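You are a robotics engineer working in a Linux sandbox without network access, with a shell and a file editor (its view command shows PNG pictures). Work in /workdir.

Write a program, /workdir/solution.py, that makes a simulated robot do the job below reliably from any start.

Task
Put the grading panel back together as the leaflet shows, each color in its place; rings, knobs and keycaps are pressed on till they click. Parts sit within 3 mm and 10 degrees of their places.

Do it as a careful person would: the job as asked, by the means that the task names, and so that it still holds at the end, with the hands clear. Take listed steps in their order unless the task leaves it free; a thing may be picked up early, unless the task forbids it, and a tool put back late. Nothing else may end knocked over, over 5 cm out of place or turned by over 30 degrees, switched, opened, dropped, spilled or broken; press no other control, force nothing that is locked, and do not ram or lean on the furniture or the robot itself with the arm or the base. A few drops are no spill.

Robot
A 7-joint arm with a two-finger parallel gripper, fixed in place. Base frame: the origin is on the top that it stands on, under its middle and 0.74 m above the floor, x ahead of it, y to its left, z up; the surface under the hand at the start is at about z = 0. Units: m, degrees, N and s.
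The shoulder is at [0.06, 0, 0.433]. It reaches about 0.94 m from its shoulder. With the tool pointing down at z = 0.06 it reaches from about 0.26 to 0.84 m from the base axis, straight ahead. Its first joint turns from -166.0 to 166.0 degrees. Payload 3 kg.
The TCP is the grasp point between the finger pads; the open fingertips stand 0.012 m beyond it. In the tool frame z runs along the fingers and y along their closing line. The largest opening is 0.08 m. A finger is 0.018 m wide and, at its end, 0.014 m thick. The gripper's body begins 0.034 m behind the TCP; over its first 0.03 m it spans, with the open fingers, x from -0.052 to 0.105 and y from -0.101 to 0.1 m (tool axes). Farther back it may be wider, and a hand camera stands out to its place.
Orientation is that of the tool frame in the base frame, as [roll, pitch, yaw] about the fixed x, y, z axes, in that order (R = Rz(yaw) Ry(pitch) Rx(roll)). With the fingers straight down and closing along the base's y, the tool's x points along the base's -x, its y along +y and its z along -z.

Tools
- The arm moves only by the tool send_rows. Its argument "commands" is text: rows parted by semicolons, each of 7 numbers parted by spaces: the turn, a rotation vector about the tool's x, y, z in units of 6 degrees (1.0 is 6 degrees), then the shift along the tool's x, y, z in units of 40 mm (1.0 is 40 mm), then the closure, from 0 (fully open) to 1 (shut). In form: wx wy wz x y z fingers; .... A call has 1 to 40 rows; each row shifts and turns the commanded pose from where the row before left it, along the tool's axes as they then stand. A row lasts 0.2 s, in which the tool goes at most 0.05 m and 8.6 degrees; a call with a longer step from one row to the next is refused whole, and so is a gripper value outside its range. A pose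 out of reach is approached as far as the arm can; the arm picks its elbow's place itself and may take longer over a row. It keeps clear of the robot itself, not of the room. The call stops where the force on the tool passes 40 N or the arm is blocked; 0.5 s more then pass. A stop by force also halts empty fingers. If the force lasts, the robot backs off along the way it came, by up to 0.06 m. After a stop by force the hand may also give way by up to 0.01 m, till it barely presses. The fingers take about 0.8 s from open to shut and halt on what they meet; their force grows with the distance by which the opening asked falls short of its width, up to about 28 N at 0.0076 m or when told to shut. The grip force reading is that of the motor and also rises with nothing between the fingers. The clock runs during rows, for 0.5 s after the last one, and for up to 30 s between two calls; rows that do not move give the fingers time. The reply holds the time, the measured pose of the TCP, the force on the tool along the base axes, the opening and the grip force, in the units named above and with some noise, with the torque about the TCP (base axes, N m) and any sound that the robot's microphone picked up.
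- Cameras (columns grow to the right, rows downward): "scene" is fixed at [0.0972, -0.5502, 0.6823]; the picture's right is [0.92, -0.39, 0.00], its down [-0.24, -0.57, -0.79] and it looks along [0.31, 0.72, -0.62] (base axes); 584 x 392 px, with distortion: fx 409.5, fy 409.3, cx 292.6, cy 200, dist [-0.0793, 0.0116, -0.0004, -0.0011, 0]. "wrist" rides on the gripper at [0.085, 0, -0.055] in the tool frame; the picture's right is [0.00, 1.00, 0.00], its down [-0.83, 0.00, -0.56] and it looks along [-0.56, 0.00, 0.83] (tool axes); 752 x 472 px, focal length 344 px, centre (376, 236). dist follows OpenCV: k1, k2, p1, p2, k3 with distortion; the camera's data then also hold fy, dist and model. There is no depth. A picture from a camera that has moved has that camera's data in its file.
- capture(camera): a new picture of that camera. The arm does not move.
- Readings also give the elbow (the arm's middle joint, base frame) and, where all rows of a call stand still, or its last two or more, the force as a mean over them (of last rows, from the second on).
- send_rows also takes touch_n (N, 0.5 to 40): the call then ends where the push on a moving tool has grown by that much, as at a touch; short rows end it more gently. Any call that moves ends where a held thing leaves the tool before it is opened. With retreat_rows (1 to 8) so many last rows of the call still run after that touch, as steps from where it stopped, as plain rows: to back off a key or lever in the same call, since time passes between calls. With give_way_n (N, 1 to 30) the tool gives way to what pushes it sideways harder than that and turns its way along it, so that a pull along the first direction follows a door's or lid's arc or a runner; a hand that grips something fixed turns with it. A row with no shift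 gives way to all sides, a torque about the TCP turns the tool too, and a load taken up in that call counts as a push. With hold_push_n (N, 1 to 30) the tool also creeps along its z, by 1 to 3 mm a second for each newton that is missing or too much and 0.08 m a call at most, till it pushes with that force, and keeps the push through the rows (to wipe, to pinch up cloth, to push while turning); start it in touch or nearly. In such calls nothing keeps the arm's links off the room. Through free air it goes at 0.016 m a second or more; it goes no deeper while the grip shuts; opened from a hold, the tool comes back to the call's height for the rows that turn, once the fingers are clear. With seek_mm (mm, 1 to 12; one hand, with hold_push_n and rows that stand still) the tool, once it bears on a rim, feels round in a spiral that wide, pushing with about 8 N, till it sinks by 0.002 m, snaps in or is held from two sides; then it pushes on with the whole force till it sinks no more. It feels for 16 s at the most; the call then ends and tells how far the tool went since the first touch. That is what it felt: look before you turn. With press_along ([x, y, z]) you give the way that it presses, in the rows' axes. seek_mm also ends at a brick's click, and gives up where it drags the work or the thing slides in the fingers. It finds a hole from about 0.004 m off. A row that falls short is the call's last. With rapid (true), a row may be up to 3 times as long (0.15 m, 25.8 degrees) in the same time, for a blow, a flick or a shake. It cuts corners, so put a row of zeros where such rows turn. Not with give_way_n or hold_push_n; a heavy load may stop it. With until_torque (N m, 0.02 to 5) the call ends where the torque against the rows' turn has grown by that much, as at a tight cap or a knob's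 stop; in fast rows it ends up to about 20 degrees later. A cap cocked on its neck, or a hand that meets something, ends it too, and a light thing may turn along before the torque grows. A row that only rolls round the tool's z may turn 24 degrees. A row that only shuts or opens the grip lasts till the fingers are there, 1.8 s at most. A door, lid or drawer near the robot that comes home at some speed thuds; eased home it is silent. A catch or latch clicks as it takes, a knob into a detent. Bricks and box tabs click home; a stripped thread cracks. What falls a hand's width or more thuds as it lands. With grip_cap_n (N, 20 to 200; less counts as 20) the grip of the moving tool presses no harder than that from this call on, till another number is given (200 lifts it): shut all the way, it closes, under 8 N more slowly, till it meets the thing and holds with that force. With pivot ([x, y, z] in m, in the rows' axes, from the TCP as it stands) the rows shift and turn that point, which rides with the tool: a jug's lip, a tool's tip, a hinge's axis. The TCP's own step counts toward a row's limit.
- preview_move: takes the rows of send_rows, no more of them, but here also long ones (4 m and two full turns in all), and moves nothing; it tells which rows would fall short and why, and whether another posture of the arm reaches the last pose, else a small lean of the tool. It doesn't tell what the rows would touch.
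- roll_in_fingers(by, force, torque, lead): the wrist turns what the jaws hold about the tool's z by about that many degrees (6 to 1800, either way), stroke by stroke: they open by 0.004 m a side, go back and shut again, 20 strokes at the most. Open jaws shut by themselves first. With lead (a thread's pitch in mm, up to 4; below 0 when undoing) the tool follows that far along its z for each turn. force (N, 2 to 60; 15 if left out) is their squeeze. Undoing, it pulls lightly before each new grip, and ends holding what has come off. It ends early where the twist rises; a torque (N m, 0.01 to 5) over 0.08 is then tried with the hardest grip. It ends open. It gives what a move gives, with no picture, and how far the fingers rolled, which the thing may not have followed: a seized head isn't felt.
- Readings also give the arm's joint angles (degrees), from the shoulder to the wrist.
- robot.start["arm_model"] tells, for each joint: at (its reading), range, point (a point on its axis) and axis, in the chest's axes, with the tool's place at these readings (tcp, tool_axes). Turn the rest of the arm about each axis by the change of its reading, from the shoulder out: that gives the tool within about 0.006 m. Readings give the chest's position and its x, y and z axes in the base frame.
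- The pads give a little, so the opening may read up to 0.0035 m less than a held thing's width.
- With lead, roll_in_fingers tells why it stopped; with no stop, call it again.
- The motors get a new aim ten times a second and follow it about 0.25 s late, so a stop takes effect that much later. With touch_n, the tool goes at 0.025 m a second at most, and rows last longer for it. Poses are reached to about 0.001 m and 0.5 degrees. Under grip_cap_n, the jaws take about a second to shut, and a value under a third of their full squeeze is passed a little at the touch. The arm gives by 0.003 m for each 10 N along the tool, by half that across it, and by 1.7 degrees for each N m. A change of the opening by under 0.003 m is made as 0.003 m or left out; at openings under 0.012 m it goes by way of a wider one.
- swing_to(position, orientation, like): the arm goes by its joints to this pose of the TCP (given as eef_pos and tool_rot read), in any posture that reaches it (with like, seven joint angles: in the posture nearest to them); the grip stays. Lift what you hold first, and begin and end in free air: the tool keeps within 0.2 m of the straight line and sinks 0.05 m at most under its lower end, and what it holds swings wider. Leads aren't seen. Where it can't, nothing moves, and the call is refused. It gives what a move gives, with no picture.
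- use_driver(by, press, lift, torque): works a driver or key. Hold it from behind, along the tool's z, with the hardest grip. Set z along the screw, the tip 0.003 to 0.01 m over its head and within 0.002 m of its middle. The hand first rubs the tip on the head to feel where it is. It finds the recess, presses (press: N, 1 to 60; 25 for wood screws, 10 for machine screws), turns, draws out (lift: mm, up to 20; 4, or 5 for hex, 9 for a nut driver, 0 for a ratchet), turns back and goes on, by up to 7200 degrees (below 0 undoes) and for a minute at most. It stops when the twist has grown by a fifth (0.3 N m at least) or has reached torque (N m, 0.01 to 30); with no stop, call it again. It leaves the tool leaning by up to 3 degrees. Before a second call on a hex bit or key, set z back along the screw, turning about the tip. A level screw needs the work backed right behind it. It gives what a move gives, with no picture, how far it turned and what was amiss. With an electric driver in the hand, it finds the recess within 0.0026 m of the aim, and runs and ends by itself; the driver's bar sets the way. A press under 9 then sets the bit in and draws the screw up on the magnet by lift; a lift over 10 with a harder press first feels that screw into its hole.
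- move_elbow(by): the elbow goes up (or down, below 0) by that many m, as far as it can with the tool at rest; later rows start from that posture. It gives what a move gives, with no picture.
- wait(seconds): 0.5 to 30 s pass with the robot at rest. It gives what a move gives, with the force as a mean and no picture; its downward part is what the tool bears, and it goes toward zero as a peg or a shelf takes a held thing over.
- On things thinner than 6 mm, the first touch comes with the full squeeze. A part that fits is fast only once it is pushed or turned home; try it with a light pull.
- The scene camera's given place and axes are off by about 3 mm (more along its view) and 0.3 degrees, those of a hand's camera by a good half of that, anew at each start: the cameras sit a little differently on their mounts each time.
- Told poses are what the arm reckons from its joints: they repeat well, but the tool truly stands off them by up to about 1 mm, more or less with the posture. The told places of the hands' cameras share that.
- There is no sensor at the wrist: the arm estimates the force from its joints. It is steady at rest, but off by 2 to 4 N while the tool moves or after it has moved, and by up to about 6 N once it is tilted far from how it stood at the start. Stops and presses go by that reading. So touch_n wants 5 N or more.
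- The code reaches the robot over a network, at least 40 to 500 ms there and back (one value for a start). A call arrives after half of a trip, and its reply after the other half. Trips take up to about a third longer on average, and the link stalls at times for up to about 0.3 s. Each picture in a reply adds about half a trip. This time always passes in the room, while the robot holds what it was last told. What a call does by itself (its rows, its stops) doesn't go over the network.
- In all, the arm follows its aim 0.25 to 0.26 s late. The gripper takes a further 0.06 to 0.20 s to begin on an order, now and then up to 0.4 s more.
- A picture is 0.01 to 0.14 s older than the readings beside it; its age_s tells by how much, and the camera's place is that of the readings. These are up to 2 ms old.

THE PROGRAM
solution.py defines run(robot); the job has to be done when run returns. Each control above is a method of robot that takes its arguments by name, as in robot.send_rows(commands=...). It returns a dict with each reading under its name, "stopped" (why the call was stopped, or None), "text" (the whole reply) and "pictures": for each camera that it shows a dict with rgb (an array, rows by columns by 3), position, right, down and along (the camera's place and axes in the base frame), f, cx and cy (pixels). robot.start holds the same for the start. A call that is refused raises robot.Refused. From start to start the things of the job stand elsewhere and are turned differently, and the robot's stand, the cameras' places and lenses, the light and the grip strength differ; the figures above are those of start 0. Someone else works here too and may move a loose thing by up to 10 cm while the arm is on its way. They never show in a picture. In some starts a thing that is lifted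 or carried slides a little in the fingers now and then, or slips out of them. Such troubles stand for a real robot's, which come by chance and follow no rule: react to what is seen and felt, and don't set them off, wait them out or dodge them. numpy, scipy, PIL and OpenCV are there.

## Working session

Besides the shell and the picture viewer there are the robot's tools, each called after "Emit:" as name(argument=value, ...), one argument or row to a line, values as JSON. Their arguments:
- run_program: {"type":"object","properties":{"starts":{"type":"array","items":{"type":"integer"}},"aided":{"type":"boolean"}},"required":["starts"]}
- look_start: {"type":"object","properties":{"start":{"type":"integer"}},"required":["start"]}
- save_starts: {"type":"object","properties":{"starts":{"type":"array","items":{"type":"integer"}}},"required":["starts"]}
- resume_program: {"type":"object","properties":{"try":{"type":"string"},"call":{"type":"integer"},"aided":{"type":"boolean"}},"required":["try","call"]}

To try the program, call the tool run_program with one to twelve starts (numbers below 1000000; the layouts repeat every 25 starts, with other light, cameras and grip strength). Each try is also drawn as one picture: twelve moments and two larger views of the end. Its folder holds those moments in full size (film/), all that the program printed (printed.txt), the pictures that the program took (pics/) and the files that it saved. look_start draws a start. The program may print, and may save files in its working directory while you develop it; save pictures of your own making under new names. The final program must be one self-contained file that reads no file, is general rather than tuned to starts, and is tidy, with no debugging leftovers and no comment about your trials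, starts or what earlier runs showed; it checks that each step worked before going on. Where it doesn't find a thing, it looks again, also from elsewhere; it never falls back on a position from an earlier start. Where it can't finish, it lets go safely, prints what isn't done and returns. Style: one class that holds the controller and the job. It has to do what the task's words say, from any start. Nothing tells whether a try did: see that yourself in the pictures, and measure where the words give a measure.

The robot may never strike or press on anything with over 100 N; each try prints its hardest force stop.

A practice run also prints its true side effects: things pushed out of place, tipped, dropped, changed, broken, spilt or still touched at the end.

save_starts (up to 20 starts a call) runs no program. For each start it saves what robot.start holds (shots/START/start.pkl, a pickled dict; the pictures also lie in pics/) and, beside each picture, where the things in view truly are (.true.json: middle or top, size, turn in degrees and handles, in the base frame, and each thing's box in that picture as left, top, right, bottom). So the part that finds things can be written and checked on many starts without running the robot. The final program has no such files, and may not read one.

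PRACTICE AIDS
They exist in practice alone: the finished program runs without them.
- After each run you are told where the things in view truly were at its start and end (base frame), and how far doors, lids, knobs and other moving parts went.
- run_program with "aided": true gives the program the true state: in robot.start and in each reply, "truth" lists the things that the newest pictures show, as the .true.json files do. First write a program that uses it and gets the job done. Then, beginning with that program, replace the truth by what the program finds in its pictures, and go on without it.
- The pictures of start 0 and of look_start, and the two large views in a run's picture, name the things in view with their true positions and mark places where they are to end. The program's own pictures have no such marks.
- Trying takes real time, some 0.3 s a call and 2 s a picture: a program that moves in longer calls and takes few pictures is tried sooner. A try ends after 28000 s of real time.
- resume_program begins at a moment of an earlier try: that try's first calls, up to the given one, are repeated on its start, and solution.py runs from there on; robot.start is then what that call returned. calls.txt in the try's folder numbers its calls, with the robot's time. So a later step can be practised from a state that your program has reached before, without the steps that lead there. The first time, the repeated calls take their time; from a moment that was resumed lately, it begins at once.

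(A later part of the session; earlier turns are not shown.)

Emit:
run_program(
  starts=[26,28,30,32,35,37,42,43],
  aided=true,
)

```text
start 26: the program ran to its end; ended at 780 s after 552 calls; force stops 0; side effects: none; picture: runs/012_start26/film.png
truly, at the start (base frame, m): grading panel middle [0.284, 0.163, 0.019], turned -90.0 degrees; black trackball middle [0.295, 0.39, 0.022], turned 90.0 degrees; grey trackball middle [0.38, 0.39, 0.022], turned 90.0 degrees; white trackball middle [0.21, 0.39, 0.022], turned 90.0 degrees; trackball ring middle [0.295, 0.49, 0.011], turned 90.0 degrees; trackball ring middle [0.38, 0.49, 0.011], turned 90.0 degrees; red knob middle [0.285, -0.08, 0.014], turned 91.0 degrees; green knob middle [0.288, -0.22, 0.014], turned 91.0 degrees; blue knob middle [0.337, -0.149, 0.014], turned 91.0 degrees; white knob middle [0.187, -0.152, 0.014], turned 91.0 degrees; white knob middle [0.237, -0.151, 0.014], turned 91.0 degrees; white knob middle [0.385, -0.078, 0.014], turned 91.0 degrees; yellow keycap middle [0.188, -0.222, 0.012], turned -98.0 degrees; yellow keycap middle [0.335, -0.079, 0.012], turned -89.0 degrees; teal keycap middle [0.235, -0.081, 0.012], turned -80.0 degrees; teal keycap middle [0.387, -0.148, 0.012], turned -98.0 degrees
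truly, at the end (base frame, m): grading panel middle [0.285, 0.162, 0.019], turned -90.0 degrees; black trackball middle [0.239, 0.254, 0.029], turned 86.0 degrees; grey trackball middle [0.239, 0.162, 0.029], turned -163.0 degrees; white trackball middle [0.239, 0.07, 0.029], turned 167.0 degrees; trackball ring middle [0.239, 0.069, 0.033], turned -36.0 degrees; trackball ring middle [0.239, 0.161, 0.033], turned -166.0 degrees; trackball ring middle [0.239, 0.253, 0.033], turned 90.0 degrees; red knob middle [0.353, 0.277, 0.038], turned 165.0 degrees; green knob middle [0.353, 0.231, 0.038], turned 161.0 degrees; blue knob middle [0.353, 0.185, 0.038], turned 150.0 degrees; white knob middle [0.353, 0.139, 0.039], turned 145.0 degrees; white knob middle [0.353, 0.093, 0.038], turned 122.0 degrees; white knob middle [0.354, 0.047, 0.038], turned 122.0 degrees; yellow keycap middle [0.306, 0.277, 0.037], turned 1.0 degrees; yellow keycap middle [0.306, 0.244, 0.037], turned 0.0 degrees; teal keycap middle [0.306, 0.211, 0.037], turned 0.0 degrees
green knob: the part is no longer where it was seen
white knob: the hand met something on its way to the part
white knob: the part was not found
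white knob: the part was not found
white knob: the part was not found
white knob: the part was not found
white knob: the part was not found
Not done: a white knob is not on its seat.
calls 552 pics 145 real 858 s

start 28: the program ran to its end; ended at 1544 s after 1074 calls; force stops 2, the hardest at 40 N; side effects: none; picture: runs/012_start28/film.png
truly, at the start (base frame, m): grading panel middle [0.42, -0.052, 0.019], turned 47.0 degrees; black trackball middle [0.555, 0.138, 0.022], turned 45.0 degrees; grey trackball middle [0.615, 0.078, 0.022], turned 45.0 degrees; white trackball middle [0.495, 0.198, 0.022], turned 45.0 degrees; trackball ring middle [0.602, 0.293, 0.011], turned -124.0 degrees; trackball ring middle [0.626, 0.208, 0.011], turned 45.0 degrees; trackball ring middle [0.686, 0.148, 0.011], turned 45.0 degrees; red knob middle [0.24, -0.182, 0.014], turned 47.0 degrees; green knob middle [0.145, -0.285, 0.014], turned 47.0 degrees; blue knob middle [0.229, -0.267, 0.014], turned 47.0 degrees; white knob middle [0.119, -0.166, 0.014], turned 47.0 degrees; white knob middle [0.155, -0.2, 0.014], turned 47.0 degrees; white knob middle [0.313, -0.25, 0.014], turned 47.0 degrees; yellow keycap middle [0.071, -0.217, 0.012], turned -142.0 degrees; yellow keycap middle [0.276, -0.216, 0.012], turned -133.0 degrees; teal keycap middle [0.203, -0.148, 0.012], turned -124.0 degrees
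truly, at the end (base frame, m): grading panel middle [0.419, -0.051, 0.019], turned 46.0 degrees; black trackball middle [0.39, -0.15, 0.029], turned 0.0 degrees; grey trackball middle [0.453, -0.082, 0.029], turned 15.0 degrees; white trackball middle [0.516, -0.016, 0.029], turned 26.0 degrees; trackball ring middle [0.452, -0.083, 0.033], turned -171.0 degrees; trackball ring middle [0.389, -0.149, 0.033], turned 30.0 degrees; trackball ring middle [0.516, -0.016, 0.033], turned 29.0 degrees; red knob middle [0.291, -0.088, 0.039], turned 99.0 degrees; green knob middle [0.323, -0.054, 0.039], turned 111.0 degrees; blue knob middle [0.354, -0.021, 0.039], turned 110.0 degrees; white knob middle [0.119, -0.166, 0.014], turned 47.0 degrees; white knob middle [0.449, 0.079, 0.039], turned 96.0 degrees; white knob middle [0.386, 0.012, 0.039], turned 93.0 degrees; yellow keycap middle [0.347, -0.096, 0.037], turned -43.0 degrees; yellow keycap middle [0.324, -0.12, 0.037], turned -43.0 degrees; teal keycap middle [0.37, -0.072, 0.037], turned 137.0 degrees
red knob: the part was not found
red knob: the part was not found
red knob: the part was not found
red knob: the part was not found
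red knob: the part was not found
green knob: the part was not found
green knob: the part was not found
green knob: the part was not found
green knob: the part was not found
green knob: the part was not found
blue knob: the part was not found
blue knob: the part was not found
blue knob: the part was not found
blue knob: the part was not found
blue knob: the part was not found
white knob: the hand met something on its way to the part
white knob: the panel is not where it was
white knob: the panel is not where it was
white knob: the panel is not where it was
white knob: the panel is not where it was
white knob: the panel is not where it was
white knob: the panel is not where it was
white knob: the panel is not where it was
white knob: the panel is not where it was
white knob: the panel is not where it was
white knob: the panel is not where it was
white knob: the part is not between the fingers
white knob: the part is not between the fingers
white knob: the part is not between the fingers
white knob: the part is not between the fingers
white knob: the part is not between the fingers
teal keycap: the part was not found
teal keycap: the part was not found
teal keycap: the part was not found
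teal keycap: the part was not found
teal keycap: the part was not found
teal keycap: the part was not found
purple keycap: the part is not between the fingers
purple keycap: the part is not between the fingers
purple keycap: the part is not between the fingers
purple keycap: the part is not between the fingers
purple keycap: the part is not between the fingers
purple keycap: the part is not between the fingers
Not done: a red knob is not on its seat.
Not done: a green knob is not on its seat.
Not done: a blue knob is not on its seat.
Not done: a white knob is not on its seat.
Not done: a white knob is not on its seat.
Not done: a white knob is not on its seat.
Not done: a teal keycap is not on its seat.
Not done: a purple keycap is not on its seat.
calls 1074 pics 388 real 1470 s

start 30: the program ran to its end; ended at 1687 s after 1112 calls; force stops 3, the hardest at 47 N; side effects: gp key4 is still touched; picture: runs/012_start30/film.png
truly, at the start (base frame, m): grading panel middle [0.242, 0.397, 0.019], turned -92.0 degrees; black trackball middle [0.285, 0.638, 0.022], turned 89.0 degrees; grey trackball middle [0.37, 0.637, 0.022], turned 89.0 degrees; white trackball middle [0.2, 0.64, 0.022], turned 89.0 degrees; trackball ring middle [0.2, 0.763, 0.011], turned 74.0 degrees; trackball ring middle [0.287, 0.738, 0.011], turned 89.0 degrees; trackball ring middle [0.372, 0.737, 0.011], turned 89.0 degrees; red knob middle [0.295, 0.175, 0.014], turned 90.0 degrees; green knob middle [0.295, 0.035, 0.014], turned 90.0 degrees; blue knob middle [0.345, 0.105, 0.014], turned 90.0 degrees; white knob middle [0.195, 0.105, 0.014], turned 90.0 degrees; white knob middle [0.245, 0.105, 0.014], turned 90.0 degrees; white knob middle [0.395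, 0.175, 0.014], turned 90.0 degrees; yellow keycap middle [0.195, 0.035, 0.012], turned -99.0 degrees; yellow keycap middle [0.345, 0.175, 0.012], turned -90.0 degrees; teal keycap middle [0.245, 0.175, 0.012], turned -81.0 degrees
truly, at the end (base frame, m): grading panel middle [0.243, 0.397, 0.019], turned -92.0 degrees; black trackball middle [0.199, 0.49, 0.029], turned 89.0 degrees; grey trackball middle [0.196, 0.398, 0.029], turned 104.0 degrees; white trackball middle [0.194, 0.306, 0.029], turned 104.0 degrees; trackball ring middle [0.197, 0.398, 0.033], turned -46.0 degrees; trackball ring middle [0.194, 0.306, 0.033], turned 179.0 degrees; trackball ring middle [0.372, 0.737, 0.011], turned 89.0 degrees; red knob middle [0.314, 0.51, 0.039], turned 123.0 degrees; green knob middle [0.312, 0.463, 0.039], turned 126.0 degrees; blue knob middle [0.311, 0.418, 0.039], turned 128.0 degrees; white knob middle [0.31, 0.371, 0.039], turned -39.0 degrees; white knob middle [0.309, 0.326, 0.038], turned 105.0 degrees; white knob middle [0.307, 0.28, 0.038], turned 109.0 degrees; yellow keycap middle [0.26, 0.281, 0.037], turned -2.0 degrees; yellow keycap middle [0.266, 0.478, 0.037], turned -2.0 degrees; teal keycap middle [0.265, 0.445, 0.037], turned 178.0 degrees
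silver ring: the part was not found
silver ring: the part was not found
silver ring: the part was not found
silver ring: the part was not found
silver ring: the part was not found
silver ring: the part was not found
blue knob: the part was not found
blue knob: the part was not found
blue knob: the part was not found
blue knob: the part was not found
blue knob: the part was not found
green knob: the part was not found
green knob: the part was not found
green knob: the part was not found
green knob: the part was not found
green knob: the part was not found
red knob: the part was not found
red knob: the part was not found
red knob: the part was not found
red knob: the part was not found
red knob: the part was not found
white knob: the part is no longer where it was seen
white knob: the part was not found
white knob: the part was not found
white knob: the part was not found
white knob: the part was not found
yellow keycap: the panel is not where it was
yellow keycap: the panel is not where it was
yellow keycap: the panel is not where it was
yellow keycap: the panel is not where it was
yellow keycap: the panel is not where it was
purple keycap: stopped in row 3: the force on the tool passed its limit at 46 N (the readings are from after the stop); the commanded pose is now the measured one
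purple keycap: stopped in row 3: the force on the tool passed its limit at 40 N (the readings are from after the stop); the commanded pose is now the measured one
purple keycap: the panel is not where it was
purple keycap: the panel is not where it was
orange keycap: the panel is not where it was
orange keycap: the panel is not where it was
orange keycap: the panel is not where it was
orange keycap: the panel is not where it was
orange keycap: the panel is not where it was
orange keycap: the panel is not where it was
Not done: a silver ring is not on its seat.
Not done: a red knob is not on its seat.
Not done: a green knob is not on its seat.
Not done: a blue knob is not on its seat.
Not done: a white knob is not on its seat.
Not done: a yellow keycap is not on its seat.
Not done: a orange keycap is not on its seat.
Not done: a purple keycap is not on its seat.
calls 1112 pics 423 real 1585 s

start 32: the program ran to its end; ended at 1057 s after 707 calls; force stops 1, the hardest at 40 N; side effects: none; picture: runs/012_start32/film.png
truly, at the start (base frame, m): grading panel middle [0.509, 0.072, 0.019], turned -42.0 degrees; black trackball middle [0.688, 0.277, 0.022], turned 50.0 degrees; grey trackball middle [0.753, 0.222, 0.022], turned 50.0 degrees; white trackball middle [0.624, 0.332, 0.022], turned 50.0 degrees; trackball ring middle [0.654, 0.5, 0.007], turned 101.0 degrees; trackball ring middle [0.753, 0.353, 0.011], turned 50.0 degrees; trackball ring middle [0.818, 0.298, 0.011], turned 50.0 degrees; red knob middle [0.373, -0.045, 0.014], turned 48.0 degrees; green knob middle [0.28, -0.149, 0.014], turned 48.0 degrees; blue knob middle [0.364, -0.13, 0.014], turned 48.0 degrees; white knob middle [0.252, -0.031, 0.014], turned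 48.0 degrees; white knob middle [0.29, -0.064, 0.014], turned 48.0 degrees; white knob middle [0.448, -0.112, 0.014], turned 48.0 degrees; yellow keycap middle [0.206, -0.083, 0.012], turned -141.0 degrees; yellow keycap middle [0.411, -0.078, 0.012], turned -132.0 degrees; teal keycap middle [0.336, -0.012, 0.012], turned -123.0 degrees
truly, at the end (base frame, m): grading panel middle [0.506, 0.071, 0.019], turned -41.0 degrees; black trackball middle [0.407, 0.097, 0.029], turned 30.0 degrees; grey trackball middle [0.476, 0.036, 0.029], turned 41.0 degrees; white trackball middle [0.545, -0.024, 0.029], turned 14.0 degrees; trackball ring middle [0.545, -0.024, 0.033], turned 164.0 degrees; trackball ring middle [0.407, 0.097, 0.033], turned -70.0 degrees; trackball ring middle [0.476, 0.036, 0.033], turned -133.0 degrees; red knob middle [0.465, 0.198, 0.038], turned 94.0 degrees; green knob middle [0.499, 0.167, 0.039], turned 82.0 degrees; blue knob middle [0.534, 0.137, 0.038], turned 93.0 degrees; white knob middle [0.638, 0.046, 0.038], turned 95.0 degrees; white knob middle [0.603, 0.076, 0.038], turned 64.0 degrees; white knob middle [0.569, 0.107, 0.038], turned 64.0 degrees; yellow keycap middle [0.458, 0.141, 0.037], turned -131.0 degrees; yellow keycap middle [0.434, 0.163, 0.037], turned -132.0 degrees; teal keycap middle [0.483, 0.119, 0.037], turned -131.0 degrees
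silver ring: the part is no longer where it was seen
green knob: the part was not found
green knob: the part was not found
green knob: the part was not found
green knob: the part was not found
green knob: the part was not found
teal keycap: the part is not between the fingers
purple keycap: the part was not found
purple keycap: the part was not found
purple keycap: the part was not found
purple keycap: the part was not found
purple keycap: the part was not found
Not done: a green knob is not on its seat.
Not done: a purple keycap is not on its seat.
calls 707 pics 220 real 1051 s

start 35: the program ran to its end; ended at 910 s after 802 calls; force stops 10, the hardest at 58 N; side effects: none; picture: runs/012_start35/film.png
truly, at the start (base frame, m): grading panel middle [0.401, -0.276, 0.019], turned 179.0 degrees; black trackball middle [0.639, -0.294, 0.022], turned -2.0 degrees; grey trackball middle [0.636, -0.378, 0.022], turned -2.0 degrees; white trackball middle [0.642, -0.209, 0.022], turned -2.0 degrees; trackball ring middle [0.665, -0.048, 0.007], turned -6.0 degrees; trackball ring middle [0.739, -0.297, 0.011], turned -2.0 degrees; trackball ring middle [0.736, -0.382, 0.011], turned -2.0 degrees; red knob middle [0.175, -0.295, 0.014], turned 0.0 degrees; green knob middle [0.035, -0.295, 0.014], turned 0.0 degrees; blue knob middle [0.105, -0.345, 0.014], turned 0.0 degrees; white knob middle [0.105, -0.195, 0.014], turned 0.0 degrees; white knob middle [0.105, -0.245, 0.014], turned 0.0 degrees; white knob middle [0.175, -0.395, 0.014], turned 0.0 degrees; yellow keycap middle [0.035, -0.195, 0.012], turned 171.0 degrees; yellow keycap middle [0.175, -0.345, 0.012], turned 180.0 degrees; teal keycap middle [0.175, -0.245, 0.012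], turned -171.0 degrees
truly, at the end (base frame, m): grading panel middle [0.401, -0.276, 0.019], turned 179.0 degrees; black trackball middle [0.494, -0.231, 0.029], turned -2.0 degrees; grey trackball middle [0.402, -0.229, 0.029], turned -4.0 degrees; white trackball middle [0.31, -0.228, 0.029], turned -34.0 degrees; trackball ring middle [0.31, -0.228, 0.033], turned -52.0 degrees; trackball ring middle [0.402, -0.23, 0.033], turned 14.0 degrees; trackball ring middle [0.494, -0.231, 0.033], turned -122.0 degrees; red knob middle [0.515, -0.345, 0.039], turned 38.0 degrees; green knob middle [0.469, -0.345, 0.038], turned -45.0 degrees; blue knob middle [0.426, -0.346, 0.043], turned 52.0 degrees; white knob middle [0.377, -0.343, 0.039], turned -112.0 degrees; white knob middle [0.331, -0.343, 0.038], turned 29.0 degrees; white knob middle [0.285, -0.342, 0.038], turned 15.0 degrees; yellow keycap middle [0.285, -0.295, 0.037], turned 89.0 degrees; yellow keycap middle [0.483, -0.298, 0.037], turned 179.0 degrees; teal keycap middle [0.45, -0.297, 0.037], turned -91.0 degrees
blue knob: the part was not found
blue knob: the part was not found
blue knob: the part was not found
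blue knob: the part was not found
blue knob: the part was not found
red knob: the part was not found
red knob: the part was not found
red knob: the part was not found
red knob: the part was not found
red knob: the part was not found
white knob: stopped in row 16: the force on the tool passed its limit at 58 N (the readings are from after the stop); the commanded pose is now the measured one
white knob: stopped in row 7: the force on the tool passed its limit at 43 N (the readings are from after the stop); the commanded pose is now the measured one
white knob: stopped in row 7: the force on the tool passed its limit at 45 N (the readings are from after the stop); the commanded pose is now the measured one
white knob: stopped in row 6: the force on the tool passed its limit at 51 N (the readings are from after the stop); the commanded pose is now the measured one
white knob: stopped in row 8: the force on the tool passed its limit at 40 N (the readings are from after the stop); the commanded pose is now the measured one
yellow keycap: the panel is not where it was
yellow keycap: the panel is not where it was
yellow keycap: the panel is not where it was
yellow keycap: the panel is not where it was
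yellow keycap: the panel is not where it was
yellow keycap: the panel is not where it was
purple keycap: stopped in row 2: the force on the tool passed its limit at 42 N (the readings are from after the stop); the commanded pose is now the measured one
purple keycap: stopped in row 3: the force on the tool passed its limit at 40 N (the readings are from after the stop); the commanded pose is now the measured one
purple keycap: stopped in row 3: the force on the tool passed its limit at 43 N (the readings are from after the stop); the commanded pose is now the measured one
purple keycap: stopped in row 3: the force on the tool passed its limit at 40 N (the readings are from after the stop); the commanded pose is now the measured one
Not done: a red knob is not on its seat.
Not done: a blue knob is not on its seat.
Not done: a white knob is not on its seat.
Not done: a yellow keycap is not on its seat.
Not done: a purple keycap is not on its seat.
calls 802 pics 211 real 1023 s

start 37: the program ran to its end; ended at 1613 s after 947 calls; force stops 6, the hardest at 40 N; side effects: gp key4 is still touched; picture: runs/012_start37/film.png
truly, at the start (base frame, m): grading panel middle [0.356, -0.011, 0.019], turned 149.0 degrees; black trackball middle [0.551, 0.121, 0.022], turned 45.0 degrees; grey trackball middle [0.611, 0.062, 0.022], turned 45.0 degrees; white trackball middle [0.49, 0.181, 0.022], turned 45.0 degrees; trackball ring middle [0.469, 0.325, 0.007], turned 48.0 degrees; trackball ring middle [0.621, 0.193, 0.011], turned 45.0 degrees; trackball ring middle [0.682, 0.133, 0.011], turned 45.0 degrees; red knob middle [0.242, -0.183, 0.014], turned 41.0 degrees; green knob middle [0.137, -0.275, 0.014], turned 41.0 degrees; blue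 knob middle [0.222, -0.267, 0.014], turned 41.0 degrees; white knob middle [0.123, -0.154, 0.014], turned 41.0 degrees; white knob middle [0.156, -0.192, 0.014], turned 41.0 degrees; white knob middle [0.308, -0.258, 0.014], turned 41.0 degrees; yellow keycap middle [0.071, -0.2, 0.012], turned -148.0 degrees; yellow keycap middle [0.275, -0.221, 0.012], turned -139.0 degrees; teal keycap middle [0.209, -0.145, 0.012], turned -130.0 degrees
truly, at the end (base frame, m): grading panel middle [0.356, -0.009, 0.019], turned 148.0 degrees; black trackball middle [0.459, -0.018, 0.029], turned 39.0 degrees; grey trackball middle [0.38, 0.03, 0.029], turned 54.0 degrees; white trackball middle [0.302, 0.079, 0.029], turned 30.0 degrees; trackball ring middle [0.459, -0.018, 0.033], turned 3.0 degrees; trackball ring middle [0.302, 0.078, 0.033], turned 60.0 degrees; trackball ring middle [0.38, 0.03, 0.033], turned 30.0 degrees; red knob middle [0.418, -0.127, 0.039], turned 92.0 degrees; green knob middle [0.379, -0.103, 0.039], turned 99.0 degrees; blue knob middle [0.34, -0.079, 0.039], turned 88.0 degrees; white knob middle [0.123, -0.154, 0.014], turned 41.0 degrees; white knob middle [0.261, -0.031, 0.039], turned -89.0 degrees; white knob middle [0.222, -0.007, 0.038], turned -95.0 degrees; yellow keycap middle [0.071, -0.2, 0.012], turned -148.0 degrees; yellow keycap middle [0.246, 0.034, 0.037], turned -122.0 degrees; teal keycap middle [0.387, -0.053, 0.037], turned 58.0 degrees
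een the fingers
white knob: the part is not between the fingers
white knob: the part is not between the fingers
white knob: the part is not between the fingers
white knob: the part is not between the fingers
white knob: the part is not between the fingers
white knob: the part is not between the fingers
white knob: the part is not between the fingers
white knob: the part is not between the fingers
white knob: the part is not between the fingers
yellow keycap: the panel is not where it was
yellow keycap: the panel is not where it was
yellow keycap: the panel is not where it was
yellow keycap: the panel is not where it was
yellow keycap: the panel is not where it was
yellow keycap: the panel is not where it was
yellow keycap: the panel is not where it was
yellow keycap: the panel is not where it was
yellow keycap: the panel is not where it was
yellow keycap: the panel is not where it was
yellow keycap: the panel is not where it was
yellow keycap: the panel is not where it was
purple keycap: stopped in row 3: the force on the tool passed its limit at 40 N (the readings are from after the stop); the commanded pose is now the measured one
purple keycap: stopped in row 3: the force on the tool passed its limit at 40 N (the readings are from after the stop); the commanded pose is now the measured one
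purple keycap: stopped in row 3: the force on the tool passed its limit at 40 N (the readings are from after the stop); the commanded pose is now the measured one
purple keycap: stopped in row 3: the force on the tool passed its limit at 40 N (the readings are from after the stop); the commanded pose is now the measured one
purple keycap: stopped in row 3: the force on the tool passed its limit at 40 N (the readings are from after the stop); the commanded pose is now the measured one
orange keycap: the panel is not where it was
orange keycap: the panel is not where it was
orange keycap: the panel is not where it was
orange keycap: the panel is not where it was
orange keycap: the panel is not where it was
orange keycap: the panel is not where it was
Not done: a red knob is not on its seat.
Not done: a green knob is not on its seat.
Not done: a blue knob is not on its seat.
Not done: a white knob is not on its seat.
Not done: a white knob is not on its seat.
Not done: a yellow keycap is not on its seat.
Not done: a yellow keycap is not on its seat.
Not done: a orange keycap is not on its seat.
Not done: a purple keycap is not on its seat.
calls 947 pics 329 real 1460 s

start 42: the program ran to its end; ended at 1685 s after 1082 calls; force stops 2, the hardest at 40 N; side effects: none; picture: runs/012_start42/film.png
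truly, at the start (base frame, m): grading panel middle [0.254, 0.41, 0.019], turned 24.0 degrees; black trackball middle [0.302, 0.636, 0.022], turned 88.0 degrees; grey trackball middle [0.387, 0.633, 0.022], turned 88.0 degrees; white trackball middle [0.217, 0.639, 0.022], turned 88.0 degrees; trackball ring middle [0.081, 0.693, 0.007], turned 0.0 degrees; trackball ring middle [0.306, 0.736, 0.011], turned 88.0 degrees; trackball ring middle [0.391, 0.733, 0.011], turned 88.0 degrees; red knob middle [0.278, 0.186, 0.014], turned 91.0 degrees; green knob middle [0.28, 0.046, 0.014], turned 91.0 degrees; blue knob middle [0.329, 0.117, 0.014], turned 91.0 degrees; white knob middle [0.179, 0.115, 0.014], turned 91.0 degrees; white knob middle [0.229, 0.116, 0.014], turned 91.0 degrees; white knob middle [0.378, 0.188, 0.014], turned 91.0 degrees; yellow keycap middle [0.18, 0.045, 0.012], turned -98.0 degrees; yellow keycap middle [0.328, 0.187, 0.012], turned -89.0 degrees; teal keycap middle [0.228, 0.186, 0.012], turned -80.0 degrees
truly, at the end (base frame, m): grading panel middle [0.254, 0.41, 0.019], turned 24.0 degrees; black trackball middle [0.188, 0.331, 0.029], turned 89.0 degrees; grey trackball middle [0.272, 0.368, 0.029], turned 89.0 degrees; white trackball middle [0.357, 0.405, 0.029], turned 73.0 degrees; trackball ring middle [0.272, 0.368, 0.033], turned -31.0 degrees; trackball ring middle [0.188, 0.33, 0.033], turned -18.0 degrees; trackball ring middle [0.39, 0.733, 0.011], turned 88.0 degrees; red knob middle [0.121, 0.425, 0.039], turned 130.0 degrees; green knob middle [0.163, 0.444, 0.039], turned 148.0 degrees; blue knob middle [0.205, 0.463, 0.039], turned 142.0 degrees; white knob middle [0.179, 0.115, 0.014], turned 91.0 degrees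; white knob middle [0.289, 0.5, 0.038], turned -12.0 degrees; white knob middle [0.247, 0.481, 0.038], turned 137.0 degrees; yellow keycap middle [0.17, 0.396, 0.037], turned -65.0 degrees; yellow keycap middle [0.14, 0.382, 0.037], turned -66.0 degrees; teal keycap middle [0.23, 0.422, 0.037], turned 114.0 degrees
silver ring: the part is no longer where it was seen
silver ring: the part was not found
silver ring: the part was not found
silver ring: the part was not found
silver ring: the part was not found
silver ring: the part was not found
silver ring: the part was not found
red knob: the part was not found
red knob: the part was not found
red knob: the part was not found
red knob: the part was not found
red knob: the part was not found
green knob: the part was not found
green knob: the part was not found
green knob: the part was not found
green knob: the part was not found
green knob: the part was not found
blue knob: the part was not found
blue knob: the part was not found
blue knob: the part was not found
blue knob: the part was not found
blue knob: the part was not found
white knob: the part is not between the fingers
white knob: the part is not between the fingers
white knob: the part is not between the fingers
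white knob: the part is not between the fingers
white knob: the part is not between the fingers
white knob: the part is not between the fingers
purple keycap: the part is not between the fingers
purple keycap: the part is not between the fingers
purple keycap: the part is not between the fingers
purple keycap: the part is not between the fingers
purple keycap: the part is not between the fingers
purple keycap: the part is not between the fingers
Not done: a silver ring is not on its seat.
Not done: a red knob is not on its seat.
Not done: a green knob is not on its seat.
Not done: a blue knob is not on its seat.
Not done: a white knob is not on its seat.
Not done: a purple keycap is not on its seat.
calls 1082 pics 395 real 1538 s

start 43: the program ran to its end; ended at 1491 s after 1010 calls; force stops 5, the hardest at 40 N; side effects: none; picture: runs/012_start43/film.png
truly, at the start (base frame, m): grading panel middle [0.363, -0.003, 0.019], turned -128.0 degrees; black trackball middle [0.555, 0.138, 0.022], turned 45.0 degrees; grey trackball middle [0.615, 0.078, 0.022], turned 45.0 degrees; white trackball middle [0.495, 0.198, 0.022], turned 45.0 degrees; trackball ring middle [0.419, 0.357, 0.007], turned 122.0 degrees; trackball ring middle [0.626, 0.208, 0.011], turned 45.0 degrees; trackball ring middle [0.686, 0.148, 0.011], turned 45.0 degrees; red knob middle [0.227, -0.185, 0.014], turned 44.0 degrees; green knob middle [0.126, -0.282, 0.014], turned 44.0 degrees; blue knob middle [0.211, -0.27, 0.014], turned 44.0 degrees; white knob middle [0.107, -0.161, 0.014], turned 44.0 degrees; white knob middle [0.142, -0.197, 0.014], turned 44.0 degrees; white knob middle [0.296, -0.258, 0.014], turned 44.0 degrees; yellow keycap middle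 [0.057, -0.21, 0.012], turned -145.0 degrees; yellow keycap middle [0.261, -0.221, 0.012], turned -136.0 degrees; teal keycap middle [0.192, -0.149, 0.012], turned -127.0 degrees
truly, at the end (base frame, m): grading panel middle [0.362, -0.001, 0.019], turned -128.0 degrees; black trackball middle [0.382, 0.099, 0.029], turned 47.0 degrees; grey trackball middle [0.326, 0.027, 0.029], turned 29.0 degrees; white trackball middle [0.268, -0.045, 0.029], turned 0.0 degrees; trackball ring middle [0.269, -0.045, 0.033], turned 61.0 degrees; trackball ring middle [0.325, 0.027, 0.033], turned 45.0 degrees; trackball ring middle [0.382, 0.1, 0.033], turned 45.0 degrees; red knob middle [0.486, 0.047, 0.039], turned 108.0 degrees; green knob middle [0.457, 0.011, 0.039], turned 116.0 degrees; blue knob middle [0.429, -0.025, 0.038], turned 109.0 degrees; white knob middle [0.107, -0.161, 0.014], turned 44.0 degrees; white knob middle [0.373, -0.097, 0.039], turned -47.0 degrees; white knob middle [0.344, -0.134, 0.038], turned 58.0 degrees; yellow keycap middle [0.449, 0.077, 0.037], turned -39.0 degrees; yellow keycap middle [0.429, 0.051, 0.037], turned -39.0 degrees; teal keycap middle [0.388, -0.001, 0.037], turned 142.0 degrees
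silver ring: the panel is not where it was
silver ring: the panel is not where it was
silver ring: stopped in row 3: the force on the tool passed its limit at 40 N (the readings are from after the stop); the commanded pose is now the measured one
silver ring: the panel is not where it was
silver ring: the panel is not where it was
green knob: the part was not found
green knob: the part was not found
green knob: the part was not found
green knob: the part was not found
green knob: the part was not found
red knob: the part was not found
red knob: the part was not found
red knob: the part was not found
red knob: the part was not found
red knob: the part was not found
white knob: the part is not between the fingers
white knob: the part is not between the fingers
white knob: the part is not between the fingers
white knob: the part is not between the fingers
white knob: the part is not between the fingers
white knob: the part is not between the fingers
white knob: the part is not between the fingers
white knob: the part is not between the fingers
white knob: the part is not between the fingers
white knob: the part is not between the fingers
white knob: the part is not between the fingers
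teal keycap: the part was not found
teal keycap: the part was not found
teal keycap: the part was not found
teal keycap: the part was not found
teal keycap: the part was not found
teal keycap: the part was not found
purple keycap: the part is not between the fingers
purple keycap: the part is not between the fingers
purple keycap: the part is not between the fingers
purple keycap: the part is not between the fingers
purple keycap: the part is not between the fingers
purple keycap: the part is not between the fingers
Not done: a silver ring is not on its seat.
Not done: a red knob is not on its seat.
Not done: a green knob is not on its seat.
Not done: a white knob is not on its seat.
Not done: a white knob is not on its seat.
Not done: a teal keycap is not on its seat.
Not done: a purple keycap is not on its seat.
calls 1010 pics 346 real 1459 s
```

```bash
cd /workdir; cat > dev/lg.sh <<'E'
#!/bin/bash
# lg.sh run pattern before after
grep -n -v -E "^[0-9]+ (preview .* ok|capture)" $1/log.txt | grep -m${5:-1} -B$3 -A$4 -E "$2" | cut -c1-${W:-215}
E
chmod +x dev/lg.sh; dev/lg.sh runs/012_start28 "not found" 60 2 | grep -v -E "swing_to|   note" | tail -28
```

```text
186:122 send_rows 10 {'hold_push_n': 27, 'press_along': [0.01, 0.0, 1.0]} t 172.2 [516.7, -16.3, 43.0] [-180.0, 0.4, 179.8] F [-7.2, -3.3, 25.3] op 0.0572 32.6 J [-6, 38, 1, 137, -14, 3, 9]  {'heard': 'snap'}
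187:123 send_rows 1 {} t 173.6 [516.7, -16.3, 42.9] [-180.0, 0.4, 179.8] F [1.1, -1.6, 0.4] op 0.064 0.0 J [-6, 38, 1, 137, -14, 3, 9]  
188:124 send_rows 3 {} t 174.9 [515.9, -15.7, 89.0] [179.7, 0.1, 179.8] F [-0.2, -0.7, 2.1] op 0.064 0.0 J [-9, 30, 4, 141, -13, 8, 7]  
189:   done True
190:=== FILL knob red (-0.11475, 0.06705) [291.3, -87.3, 37.5]
193:-- pick knob red [238.6, -180.5, 13.0] pose [238.6, -180.5, 21.0] yaw 120 twist 165 lean 0
194:127 send_rows 13 {} t 179.2 [238.6, -180.5, 80.3] [-179.8, 0.1, 120.0] F [0.8, -2.2, 0.5] op 0.032 0.1 J [-42, 27, -3, 172, -4, -19, 18]  
197:129 send_rows 3 {'touch_n': 10} t 182.8 [239.2, -180.4, 20.5] [-179.8, 0.1, 120.0] F [0.0, -2.0, 0.7] op 0.032 0.0 J [-42, 43, -3, 164, -3, -28, 18]  
199:131 send_rows 2 {'touch_n': 10} t 184.0 [238.9, -179.1, 21.7] [-179.8, 0.1, 120.0] F [-0.2, -0.8, 1.3] op 0.032 0.1 J [-42, 43, -3, 165, -3, -28, 18]  
200:132 send_rows 1 {} t 185.2 [238.8, -179.1, 21.6] [-179.8, 0.1, 120.0] F [-0.1, -0.8, 1.1] op 0.0168 33.0 J [-42, 43, -3, 165, -3, -28, 18]  
201:133 send_rows 4 {} t 186.6 [238.5, -179.1, 81.3] [-179.8, 0.1, 120.0] F [-0.3, 0.0, 0.2] op 0.0168 33.4 J [-42, 26, -3, 172, -4, -19, 18]  
202:   held [-0.38, -0.0, 7.66] hover [238.9, -180.8, 13.0] q 0.94 close [238.7, -179.6, 13.9] q 0.89
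204:-- put pose [291.3, -87.3, 45.5] yaw 165 twist 186 lean 0
205:135 send_rows 14 {} t 190.8 [291.6, -86.7, 99.9] [180.0, 0.3, 164.7] F [-0.4, -2.0, 0.6] op 0.0168 33.0 J [-1, 24, -27, 173, -35, -18, 23]  
207:   panel True [418.73, -49.03, -0.46, 46.77]
208:   inhand d [0.34, 0.02, -0.39] rot [0.0, -0.1, 0.0] q 0.30 at [291.8, -87.0, 92.3] [('red knob', [0.294, -0.087, 0.092], 92.0, 0)]
209:137 send_rows 2 {} t 192.0 [291.1, -85.6, 57.4] [-180.0, 0.0, 165.0] F [0.0, -0.5, 0.4] op 0.0166 33.0 J [-1, 37, -23, 168, -32, -27, 23]  
210:138 send_rows 2 {} t 193.0 [291.6, -86.7, 58.3] [-180.0, -0.1, 165.0] F [-0.7, -1.3, 0.3] op 0.0166 33.0 J [-1, 37, -23, 168, -32, -27, 23]  
211:139 send_rows 2 {} t 194.1 [290.3, -87.0, 58.2] [-180.0, -0.1, 165.0] F [-0.2, -0.7, 0.3] op 0.0166 33.0 J [-1, 37, -23, 168, -32, -27, 23]  
212:140 send_rows 2 {} t 195.1 [291.5, -86.8, 58.0] [-180.0, -0.1, 165.0] F [0.7, -0.6, 0.7] op 0.0166 33.3 J [-1, 37, -23, 168, -32, -27, 23]  
213:141 send_rows 7 {'touch_n': 6} t 196.3 [291.1, -86.9, 55.4] [-179.9, 0.1, 164.8] F [0.2, -1.4, -0.1] op 0.0166 33.3 J [-1, 38, -23, 168, -31, -28, 23] stopped in row 3: the force on the tool changed by as much a
214:142 send_rows 10 {'hold_push_n': 20, 'press_along': [0.0, 0.0, 1.0]} t 198.9 [290.4, -87.6, 54.1] [-179.8, 0.1, 164.8] F [-4.9, -3.2, 19.4] op 0.0168 32.8 J [-1, 38, -23, 168, -31, -28, 23]  
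215:143 send_rows 10 {'hold_push_n': 27, 'press_along': [0.0, 0.0, 1.0]} t 201.5 [291.7, -88.3, 48.6] [-179.8, 0.5, 164.8] F [-3.5, -3.8, 26.2] op 0.0168 33.3 J [-1, 40, -23, 167, -30, -29, 23]  
216:144 send_rows 1 {} t 203.4 [291.5, -88.3, 48.6] [-179.8, 0.6, 164.8] F [0.9, -1.3, 0.8] op 0.0236 0.0 J [-1, 40, -23, 167, -30, -30, 23]  
217:145 send_rows 3 {} t 204.6 [290.8, -86.6, 95.0] [179.7, 0.4, 164.8] F [0.4, -1.2, 0.4] op 0.0236 0.0 J [-2, 25, -26, 173, -34, -20, 22]  
218:   done False
219:146 send_rows 13 {} t 208.0 [388.6, -121.7, 329.9] [-179.5, -0.1, 164.8] F [-1.2, -1.5, -0.7] op 0.0236 0.1 J [-37, -27, 19, 161, 11, 45, -13]  
259:!! recover RuntimeError: the part was not found
```

```bash
cd /workdir; cat > dev/press.py <<'E'
import sys,re,glob
for f in sys.argv[2:]:
    L=open(f+'/log.txt').read().splitlines(); cur=None; out=[]
    for i,l in enumerate(L):
        if l.startswith('=== FILL'): kind=l.split()[2]; col=l.split()[3]
        if l.startswith('-- put'): seq=[]; lean=l.split('lean')[1]; tw=l.split('twist')[1].split()[0]; on=True; ih=''
        if l.startswith('   inhand'): ih=l[10:].split(' at ')[0]
        m=re.match(r"(\d+) send_rows (\d+) (\{.*?\}) t \S+ \[(\S+), (\S+), (\S+)\] \[.*?\] F \[(\S+), (\S+), (\S+)\]",l)
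        if m and 'seq' in dir(): seq.append((m.group(1),m.group(3),[float(m.group(k)) for k in (4,5,6)],[float(m.group(k)) for k in (7,8,9)],'snap' in l))
        if l.startswith('   done') and kind in sys.argv[1]:
            k=[n for n,s in enumerate(seq) if "touch_n': 6" in s[1] or "touch_n': 7" in s[1]][-1]; z0=seq[k-1][2][2]
            print(f[-7:],seq[k][0],col[:3],kind[:3],'l'+lean.strip(),'t'+tw,' '.join('%.1f/%.0f(%.0f)%s'%(s[2][2]-z0,s[3][2],(s[3][0]**2+s[3][1]**2)**.5,'*'*s[4]) for s in seq[k:-1]),l.split()[-1],ih)
E
python3 dev/press.py knob runs/012_start{26,28,30,32,35,37,42,43}
```

```text
start26 152 blu kno l0 t178 -3.7/-0(2) -12.7/19(5)* -12.7/1(2) True d [0.54, -0.23, 0.05] rot [-0.0, -0.3, -0.0] q 0.78
start26 179 gre kno l0 t187 -4.0/1(1) -6.0/19(4) -16.5/24(9)* -16.6/1(3) True d [0.87, -0.24, -0.62] rot [0.0, -0.3, -0.0] q 0.70
start26 200 red kno l0 t182 -3.4/2(1) -3.9/17(3) -15.2/23(8)* -15.3/1(3) True d [1.04, -0.21, 0.88] rot [0.0, -0.3, 0.0] q 0.80
start26 218 whi kno l0 t186 -5.4/1(2) -13.6/19(6)* -13.6/-1(0) True d [-1.25, 0.04, 0.73] rot [-0.0, 3.3, 0.0] q 0.69
start26 241 whi kno l0 t207 -4.7/-0(2) -8.7/4(5) -13.5/27(6)* -13.6/1(0) True d [0.25, -0.24, 0.03] rot [0.0, -1.3, 0.0] q 0.86
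start26 258 whi kno l0 t200 -5.8/1(2) -7.1/18(6) -9.7/28(7) -9.8/0(2) False d [0.09, -0.14, -0.45] rot [-0.0, -1.0, -0.0] q 0.77
start28 141 red kno l0 t186 -2.6/-0(1) -3.9/19(6) -9.4/26(5) -9.4/1(2) False d [0.34, 0.02, -0.39] rot [0.0, -0.1, 0.0] q 0.30
start28 290 gre kno l0 t176 -2.9/-0(2) -4.2/17(4) -4.6/26(6) -4.7/1(2) False d [0.14, 0.02, -0.39] rot [0.0, -0.1, 0.0] q 0.40
start28 439 blu kno l0 t184 -2.4/0(1) -3.4/20(2) -10.2/26(3) -10.0/0(1) False d [0.11, 0.03, -0.46] rot [0.0, -0.0, -0.0] q 0.47
start28 588 whi kno l0 t178 -5.0/1(1) -5.4/21(5) -5.7/27(6) -6.1/0(2) False d [-0.17, 0.02, -0.49] rot [-0.0, -0.1, -0.0] q 0.49
start28 645 whi kno l0 t183 -3.6/0(2) -4.4/21(7) -5.5/23(4) -14.6/1(2) False d [-0.36, 0.06, 0.01] rot [-0.0, 1.0, 0.0] q 0.58
start30 305 blu kno l0 t181 -3.6/2(1) -10.0/20(5) -15.3/26(9) -14.3/0(0) False d [0.48, 0.07, -0.16] rot [-0.0, -0.1, 0.0] q 0.40
start30 456 gre kno l0 t179 -4.0/-0(1) -10.8/13(4) -12.5/26(7) -12.5/1(1) False d [0.02, 0.07, -0.05] rot [-0.0, -0.0, 0.0] q 0.48
start30 604 red kno l0 t176 -4.8/0(0) -13.1/21(7) -14.3/26(7) -13.3/-0(1) False d [1.24, 0.21, -0.54] rot [-0.0, -0.1, 0.0] q 0.51
start30 754 whi kno l0 t176 -3.9/1(0) -4.6/20(5) -13.9/26(5)* -13.9/1(1) True d [-0.13, 0.06, 0.09] rot [-0.0, 0.9, -0.0] q 0.55
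start30 773 whi kno l0 t187 -6.4/0(2) -14.2/20(6)* -14.3/1(1) True d [-0.71, 0.08, 0.21] rot [0.0, 2.4, -0.0] q 0.73
start30 791 whi kno l-20 t185 -4.7/0(1) -10.1/20(4) -10.5/26(5) -10.5/0(1) False d [-0.37, -0.0, 0.12] rot [0.0, 3.3, 0.0] q 0.78
start32 188 red kno l0 t184 -4.4/-0(1) -13.6/19(4)* -13.7/-1(1) True d [0.51, -0.25, -0.11] rot [0.0, -0.2, 0.0] q 0.57
start32 208 gre kno l0 t159 -4.2/-1(1) -12.2/20(6) -13.4/28(9) -12.6/0(1) False d [1.0, -0.31, -0.04] rot [0.0, -0.2, 0.0] q 0.61
start32 357 blu kno l0 t179 -3.5/-1(1) -13.3/0(1)* -12.4/-0(1) True d [2.18, -0.43, -0.17] rot [0.0, -0.4, -0.0] q 0.66
start32 376 whi kno l0 t168 -5.5/0(1) -14.5/20(5)* -14.6/-0(1) True d [-0.8, -0.03, -0.07] rot [-0.0, 2.2, 0.0] q 0.73
start32 396 whi kno l0 t172 -5.9/0(2) -14.3/21(4)* -14.5/0(1) True d [-1.07, -0.08, -0.07] rot [-0.0, 3.1, 0.0] q 0.73
start32 413 whi kno l0 t176 -6.5/-2(3) -14.0/20(5)* -14.1/1(1) True d [-0.41, -0.04, 0.24] rot [0.0, 2.1, -0.0] q 0.70
start35 142 blu kno l0 t178 -3.7/1(2) -5.0/20(5) -10.8/26(1) -10.9/2(0) False d [-0.11, -0.35, -0.31] rot [-0.0, -0.1, 0.0] q 0.69
start35 398 gre kno l28 t176 -5.4/0(2) -13.6/21(9)* -13.6/-0(2) True d [0.74, -0.44, 0.05] rot [-0.0, 0.5, 0.0] q 0.87
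start35 418 red kno l0 t187 -3.5/0(2) -4.9/20(6) -11.6/26(8) -11.6/1(0) False d [0.51, -0.28, -0.77] rot [0.0, -0.1, -0.0] q 0.67
start35 566 whi kno l0 t176 -5.5/2(1) -13.8/19(6)* -13.8/2(1) True d [-1.02, -0.1, 0.24] rot [0.0, 3.0, 0.0] q 0.76
start35 582 whi kno l0 t187 -7.1/2(1) -14.8/20(6)* -14.9/2(1) True d [0.77, -0.08, -0.88] rot [-0.0, -2.6, -0.0] q 0.65
start35 601 whi kno l0 t182 -4.0/1(0) -6.5/19(1) -10.1/28(6) -10.0/2(0) False d [0.43, -0.21, -0.52] rot [-0.0, -1.6, 0.0] q 0.70
start37 157 blu kno l0 t180 -3.0/-0(1) -4.8/20(1) -11.2/26(5) -11.2/-1(1) False d [-0.11, 0.05, -0.82] rot [0.0, -0.0, 0.0] q 0.49
start37 305 gre kno l0 t183 -4.9/1(1) -5.4/20(3) -12.3/28(3) -12.5/1(1) False d [0.21, 0.03, -1.29] rot [0.0, -0.1, -0.0] q 0.39
start37 454 red kno l0 t184 -3.3/0(2) -4.3/19(3) -11.4/28(2) -11.4/-0(1) False d [-0.63, 0.09, -0.94] rot [-0.0, 0.0, 0.0] q 0.44
start37 602 whi kno l0 t362 -5.4/1(1) -13.6/19(5)* -13.9/-0(1) True d [-0.11, 0.07, -0.83] rot [-0.0, -1.0, -0.0] q 0.50
start37 618 whi kno l0 t144 -4.7/-0(0) -5.3/20(5) -5.6/26(6) -5.8/-1(1) False d [-0.16, 0.02, -0.21] rot [0.0, 0.3, -0.0] q 0.50
start42 319 red kno l0 t173 -3.6/1(1) -7.2/19(3) -10.4/-1(1) -10.5/-0(2) False d [0.55, -0.28, -0.71] rot [0.0, -0.3, -0.0] q 0.77
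start42 469 gre kno l0 t178 -1.7/-2(1) -2.3/20(3) -10.6/27(6) -10.6/-1(1) False d [0.48, -0.23, 0.13] rot [0.0, -0.1, -0.0] q 0.70
start42 618 blu kno l0 t182 -3.5/-1(1) -10.2/19(8) -14.6/27(7) -14.6/-2(1) False d [0.57, -0.23, -0.4] rot [-0.0, -0.2, -0.0] q 0.70
start42 770 whi kno l0 t186 -12.5/1(1) -14.2/20(10)* -14.2/-1(3) True d [0.32, -0.21, -0.25] rot [0.0, -1.4, -0.0] q 0.81
start42 788 whi kno l0 t175 -3.8/0(1) -14.7/18(3)* -14.9/-0(0) True d [0.08, -0.16, 0.97] rot [0.0, 1.7, 0.0] q 0.75
start43 164 blu kno l0 t184 -4.7/1(2) -5.2/18(5) -15.3/26(9)* -15.7/1(1) True d [0.82, 0.35, -0.59] rot [-0.0, -0.2, 0.0] q 0.77
start43 183 gre kno l0 t178 -3.8/0(2) -4.3/20(7) -10.2/28(5) -10.2/0(0) False d [1.04, 0.3, -0.66] rot [-0.0, -0.1, -0.0] q 0.73
start43 331 red kno l0 t174 -4.0/-0(3) -10.8/21(5) -11.3/26(6) -11.2/-0(2) False d [0.77, 0.35, -0.53] rot [0.0, -0.2, 0.0] q 0.77
start43 479 whi kno l0 t175 -5.0/-1(0) -12.9/20(3)* -13.0/-0(1) True d [-0.74, 0.06, 0.34] rot [-0.0, 2.7, 0.0] q 0.78
start43 497 whi kno l0 t197 -5.1/1(1) -14.4/17(5) -14.5/27(4) -13.2/-0(1) False d [-0.48, 0.11, 0.97] rot [0.0, 3.4, 0.0] q 0.82
```

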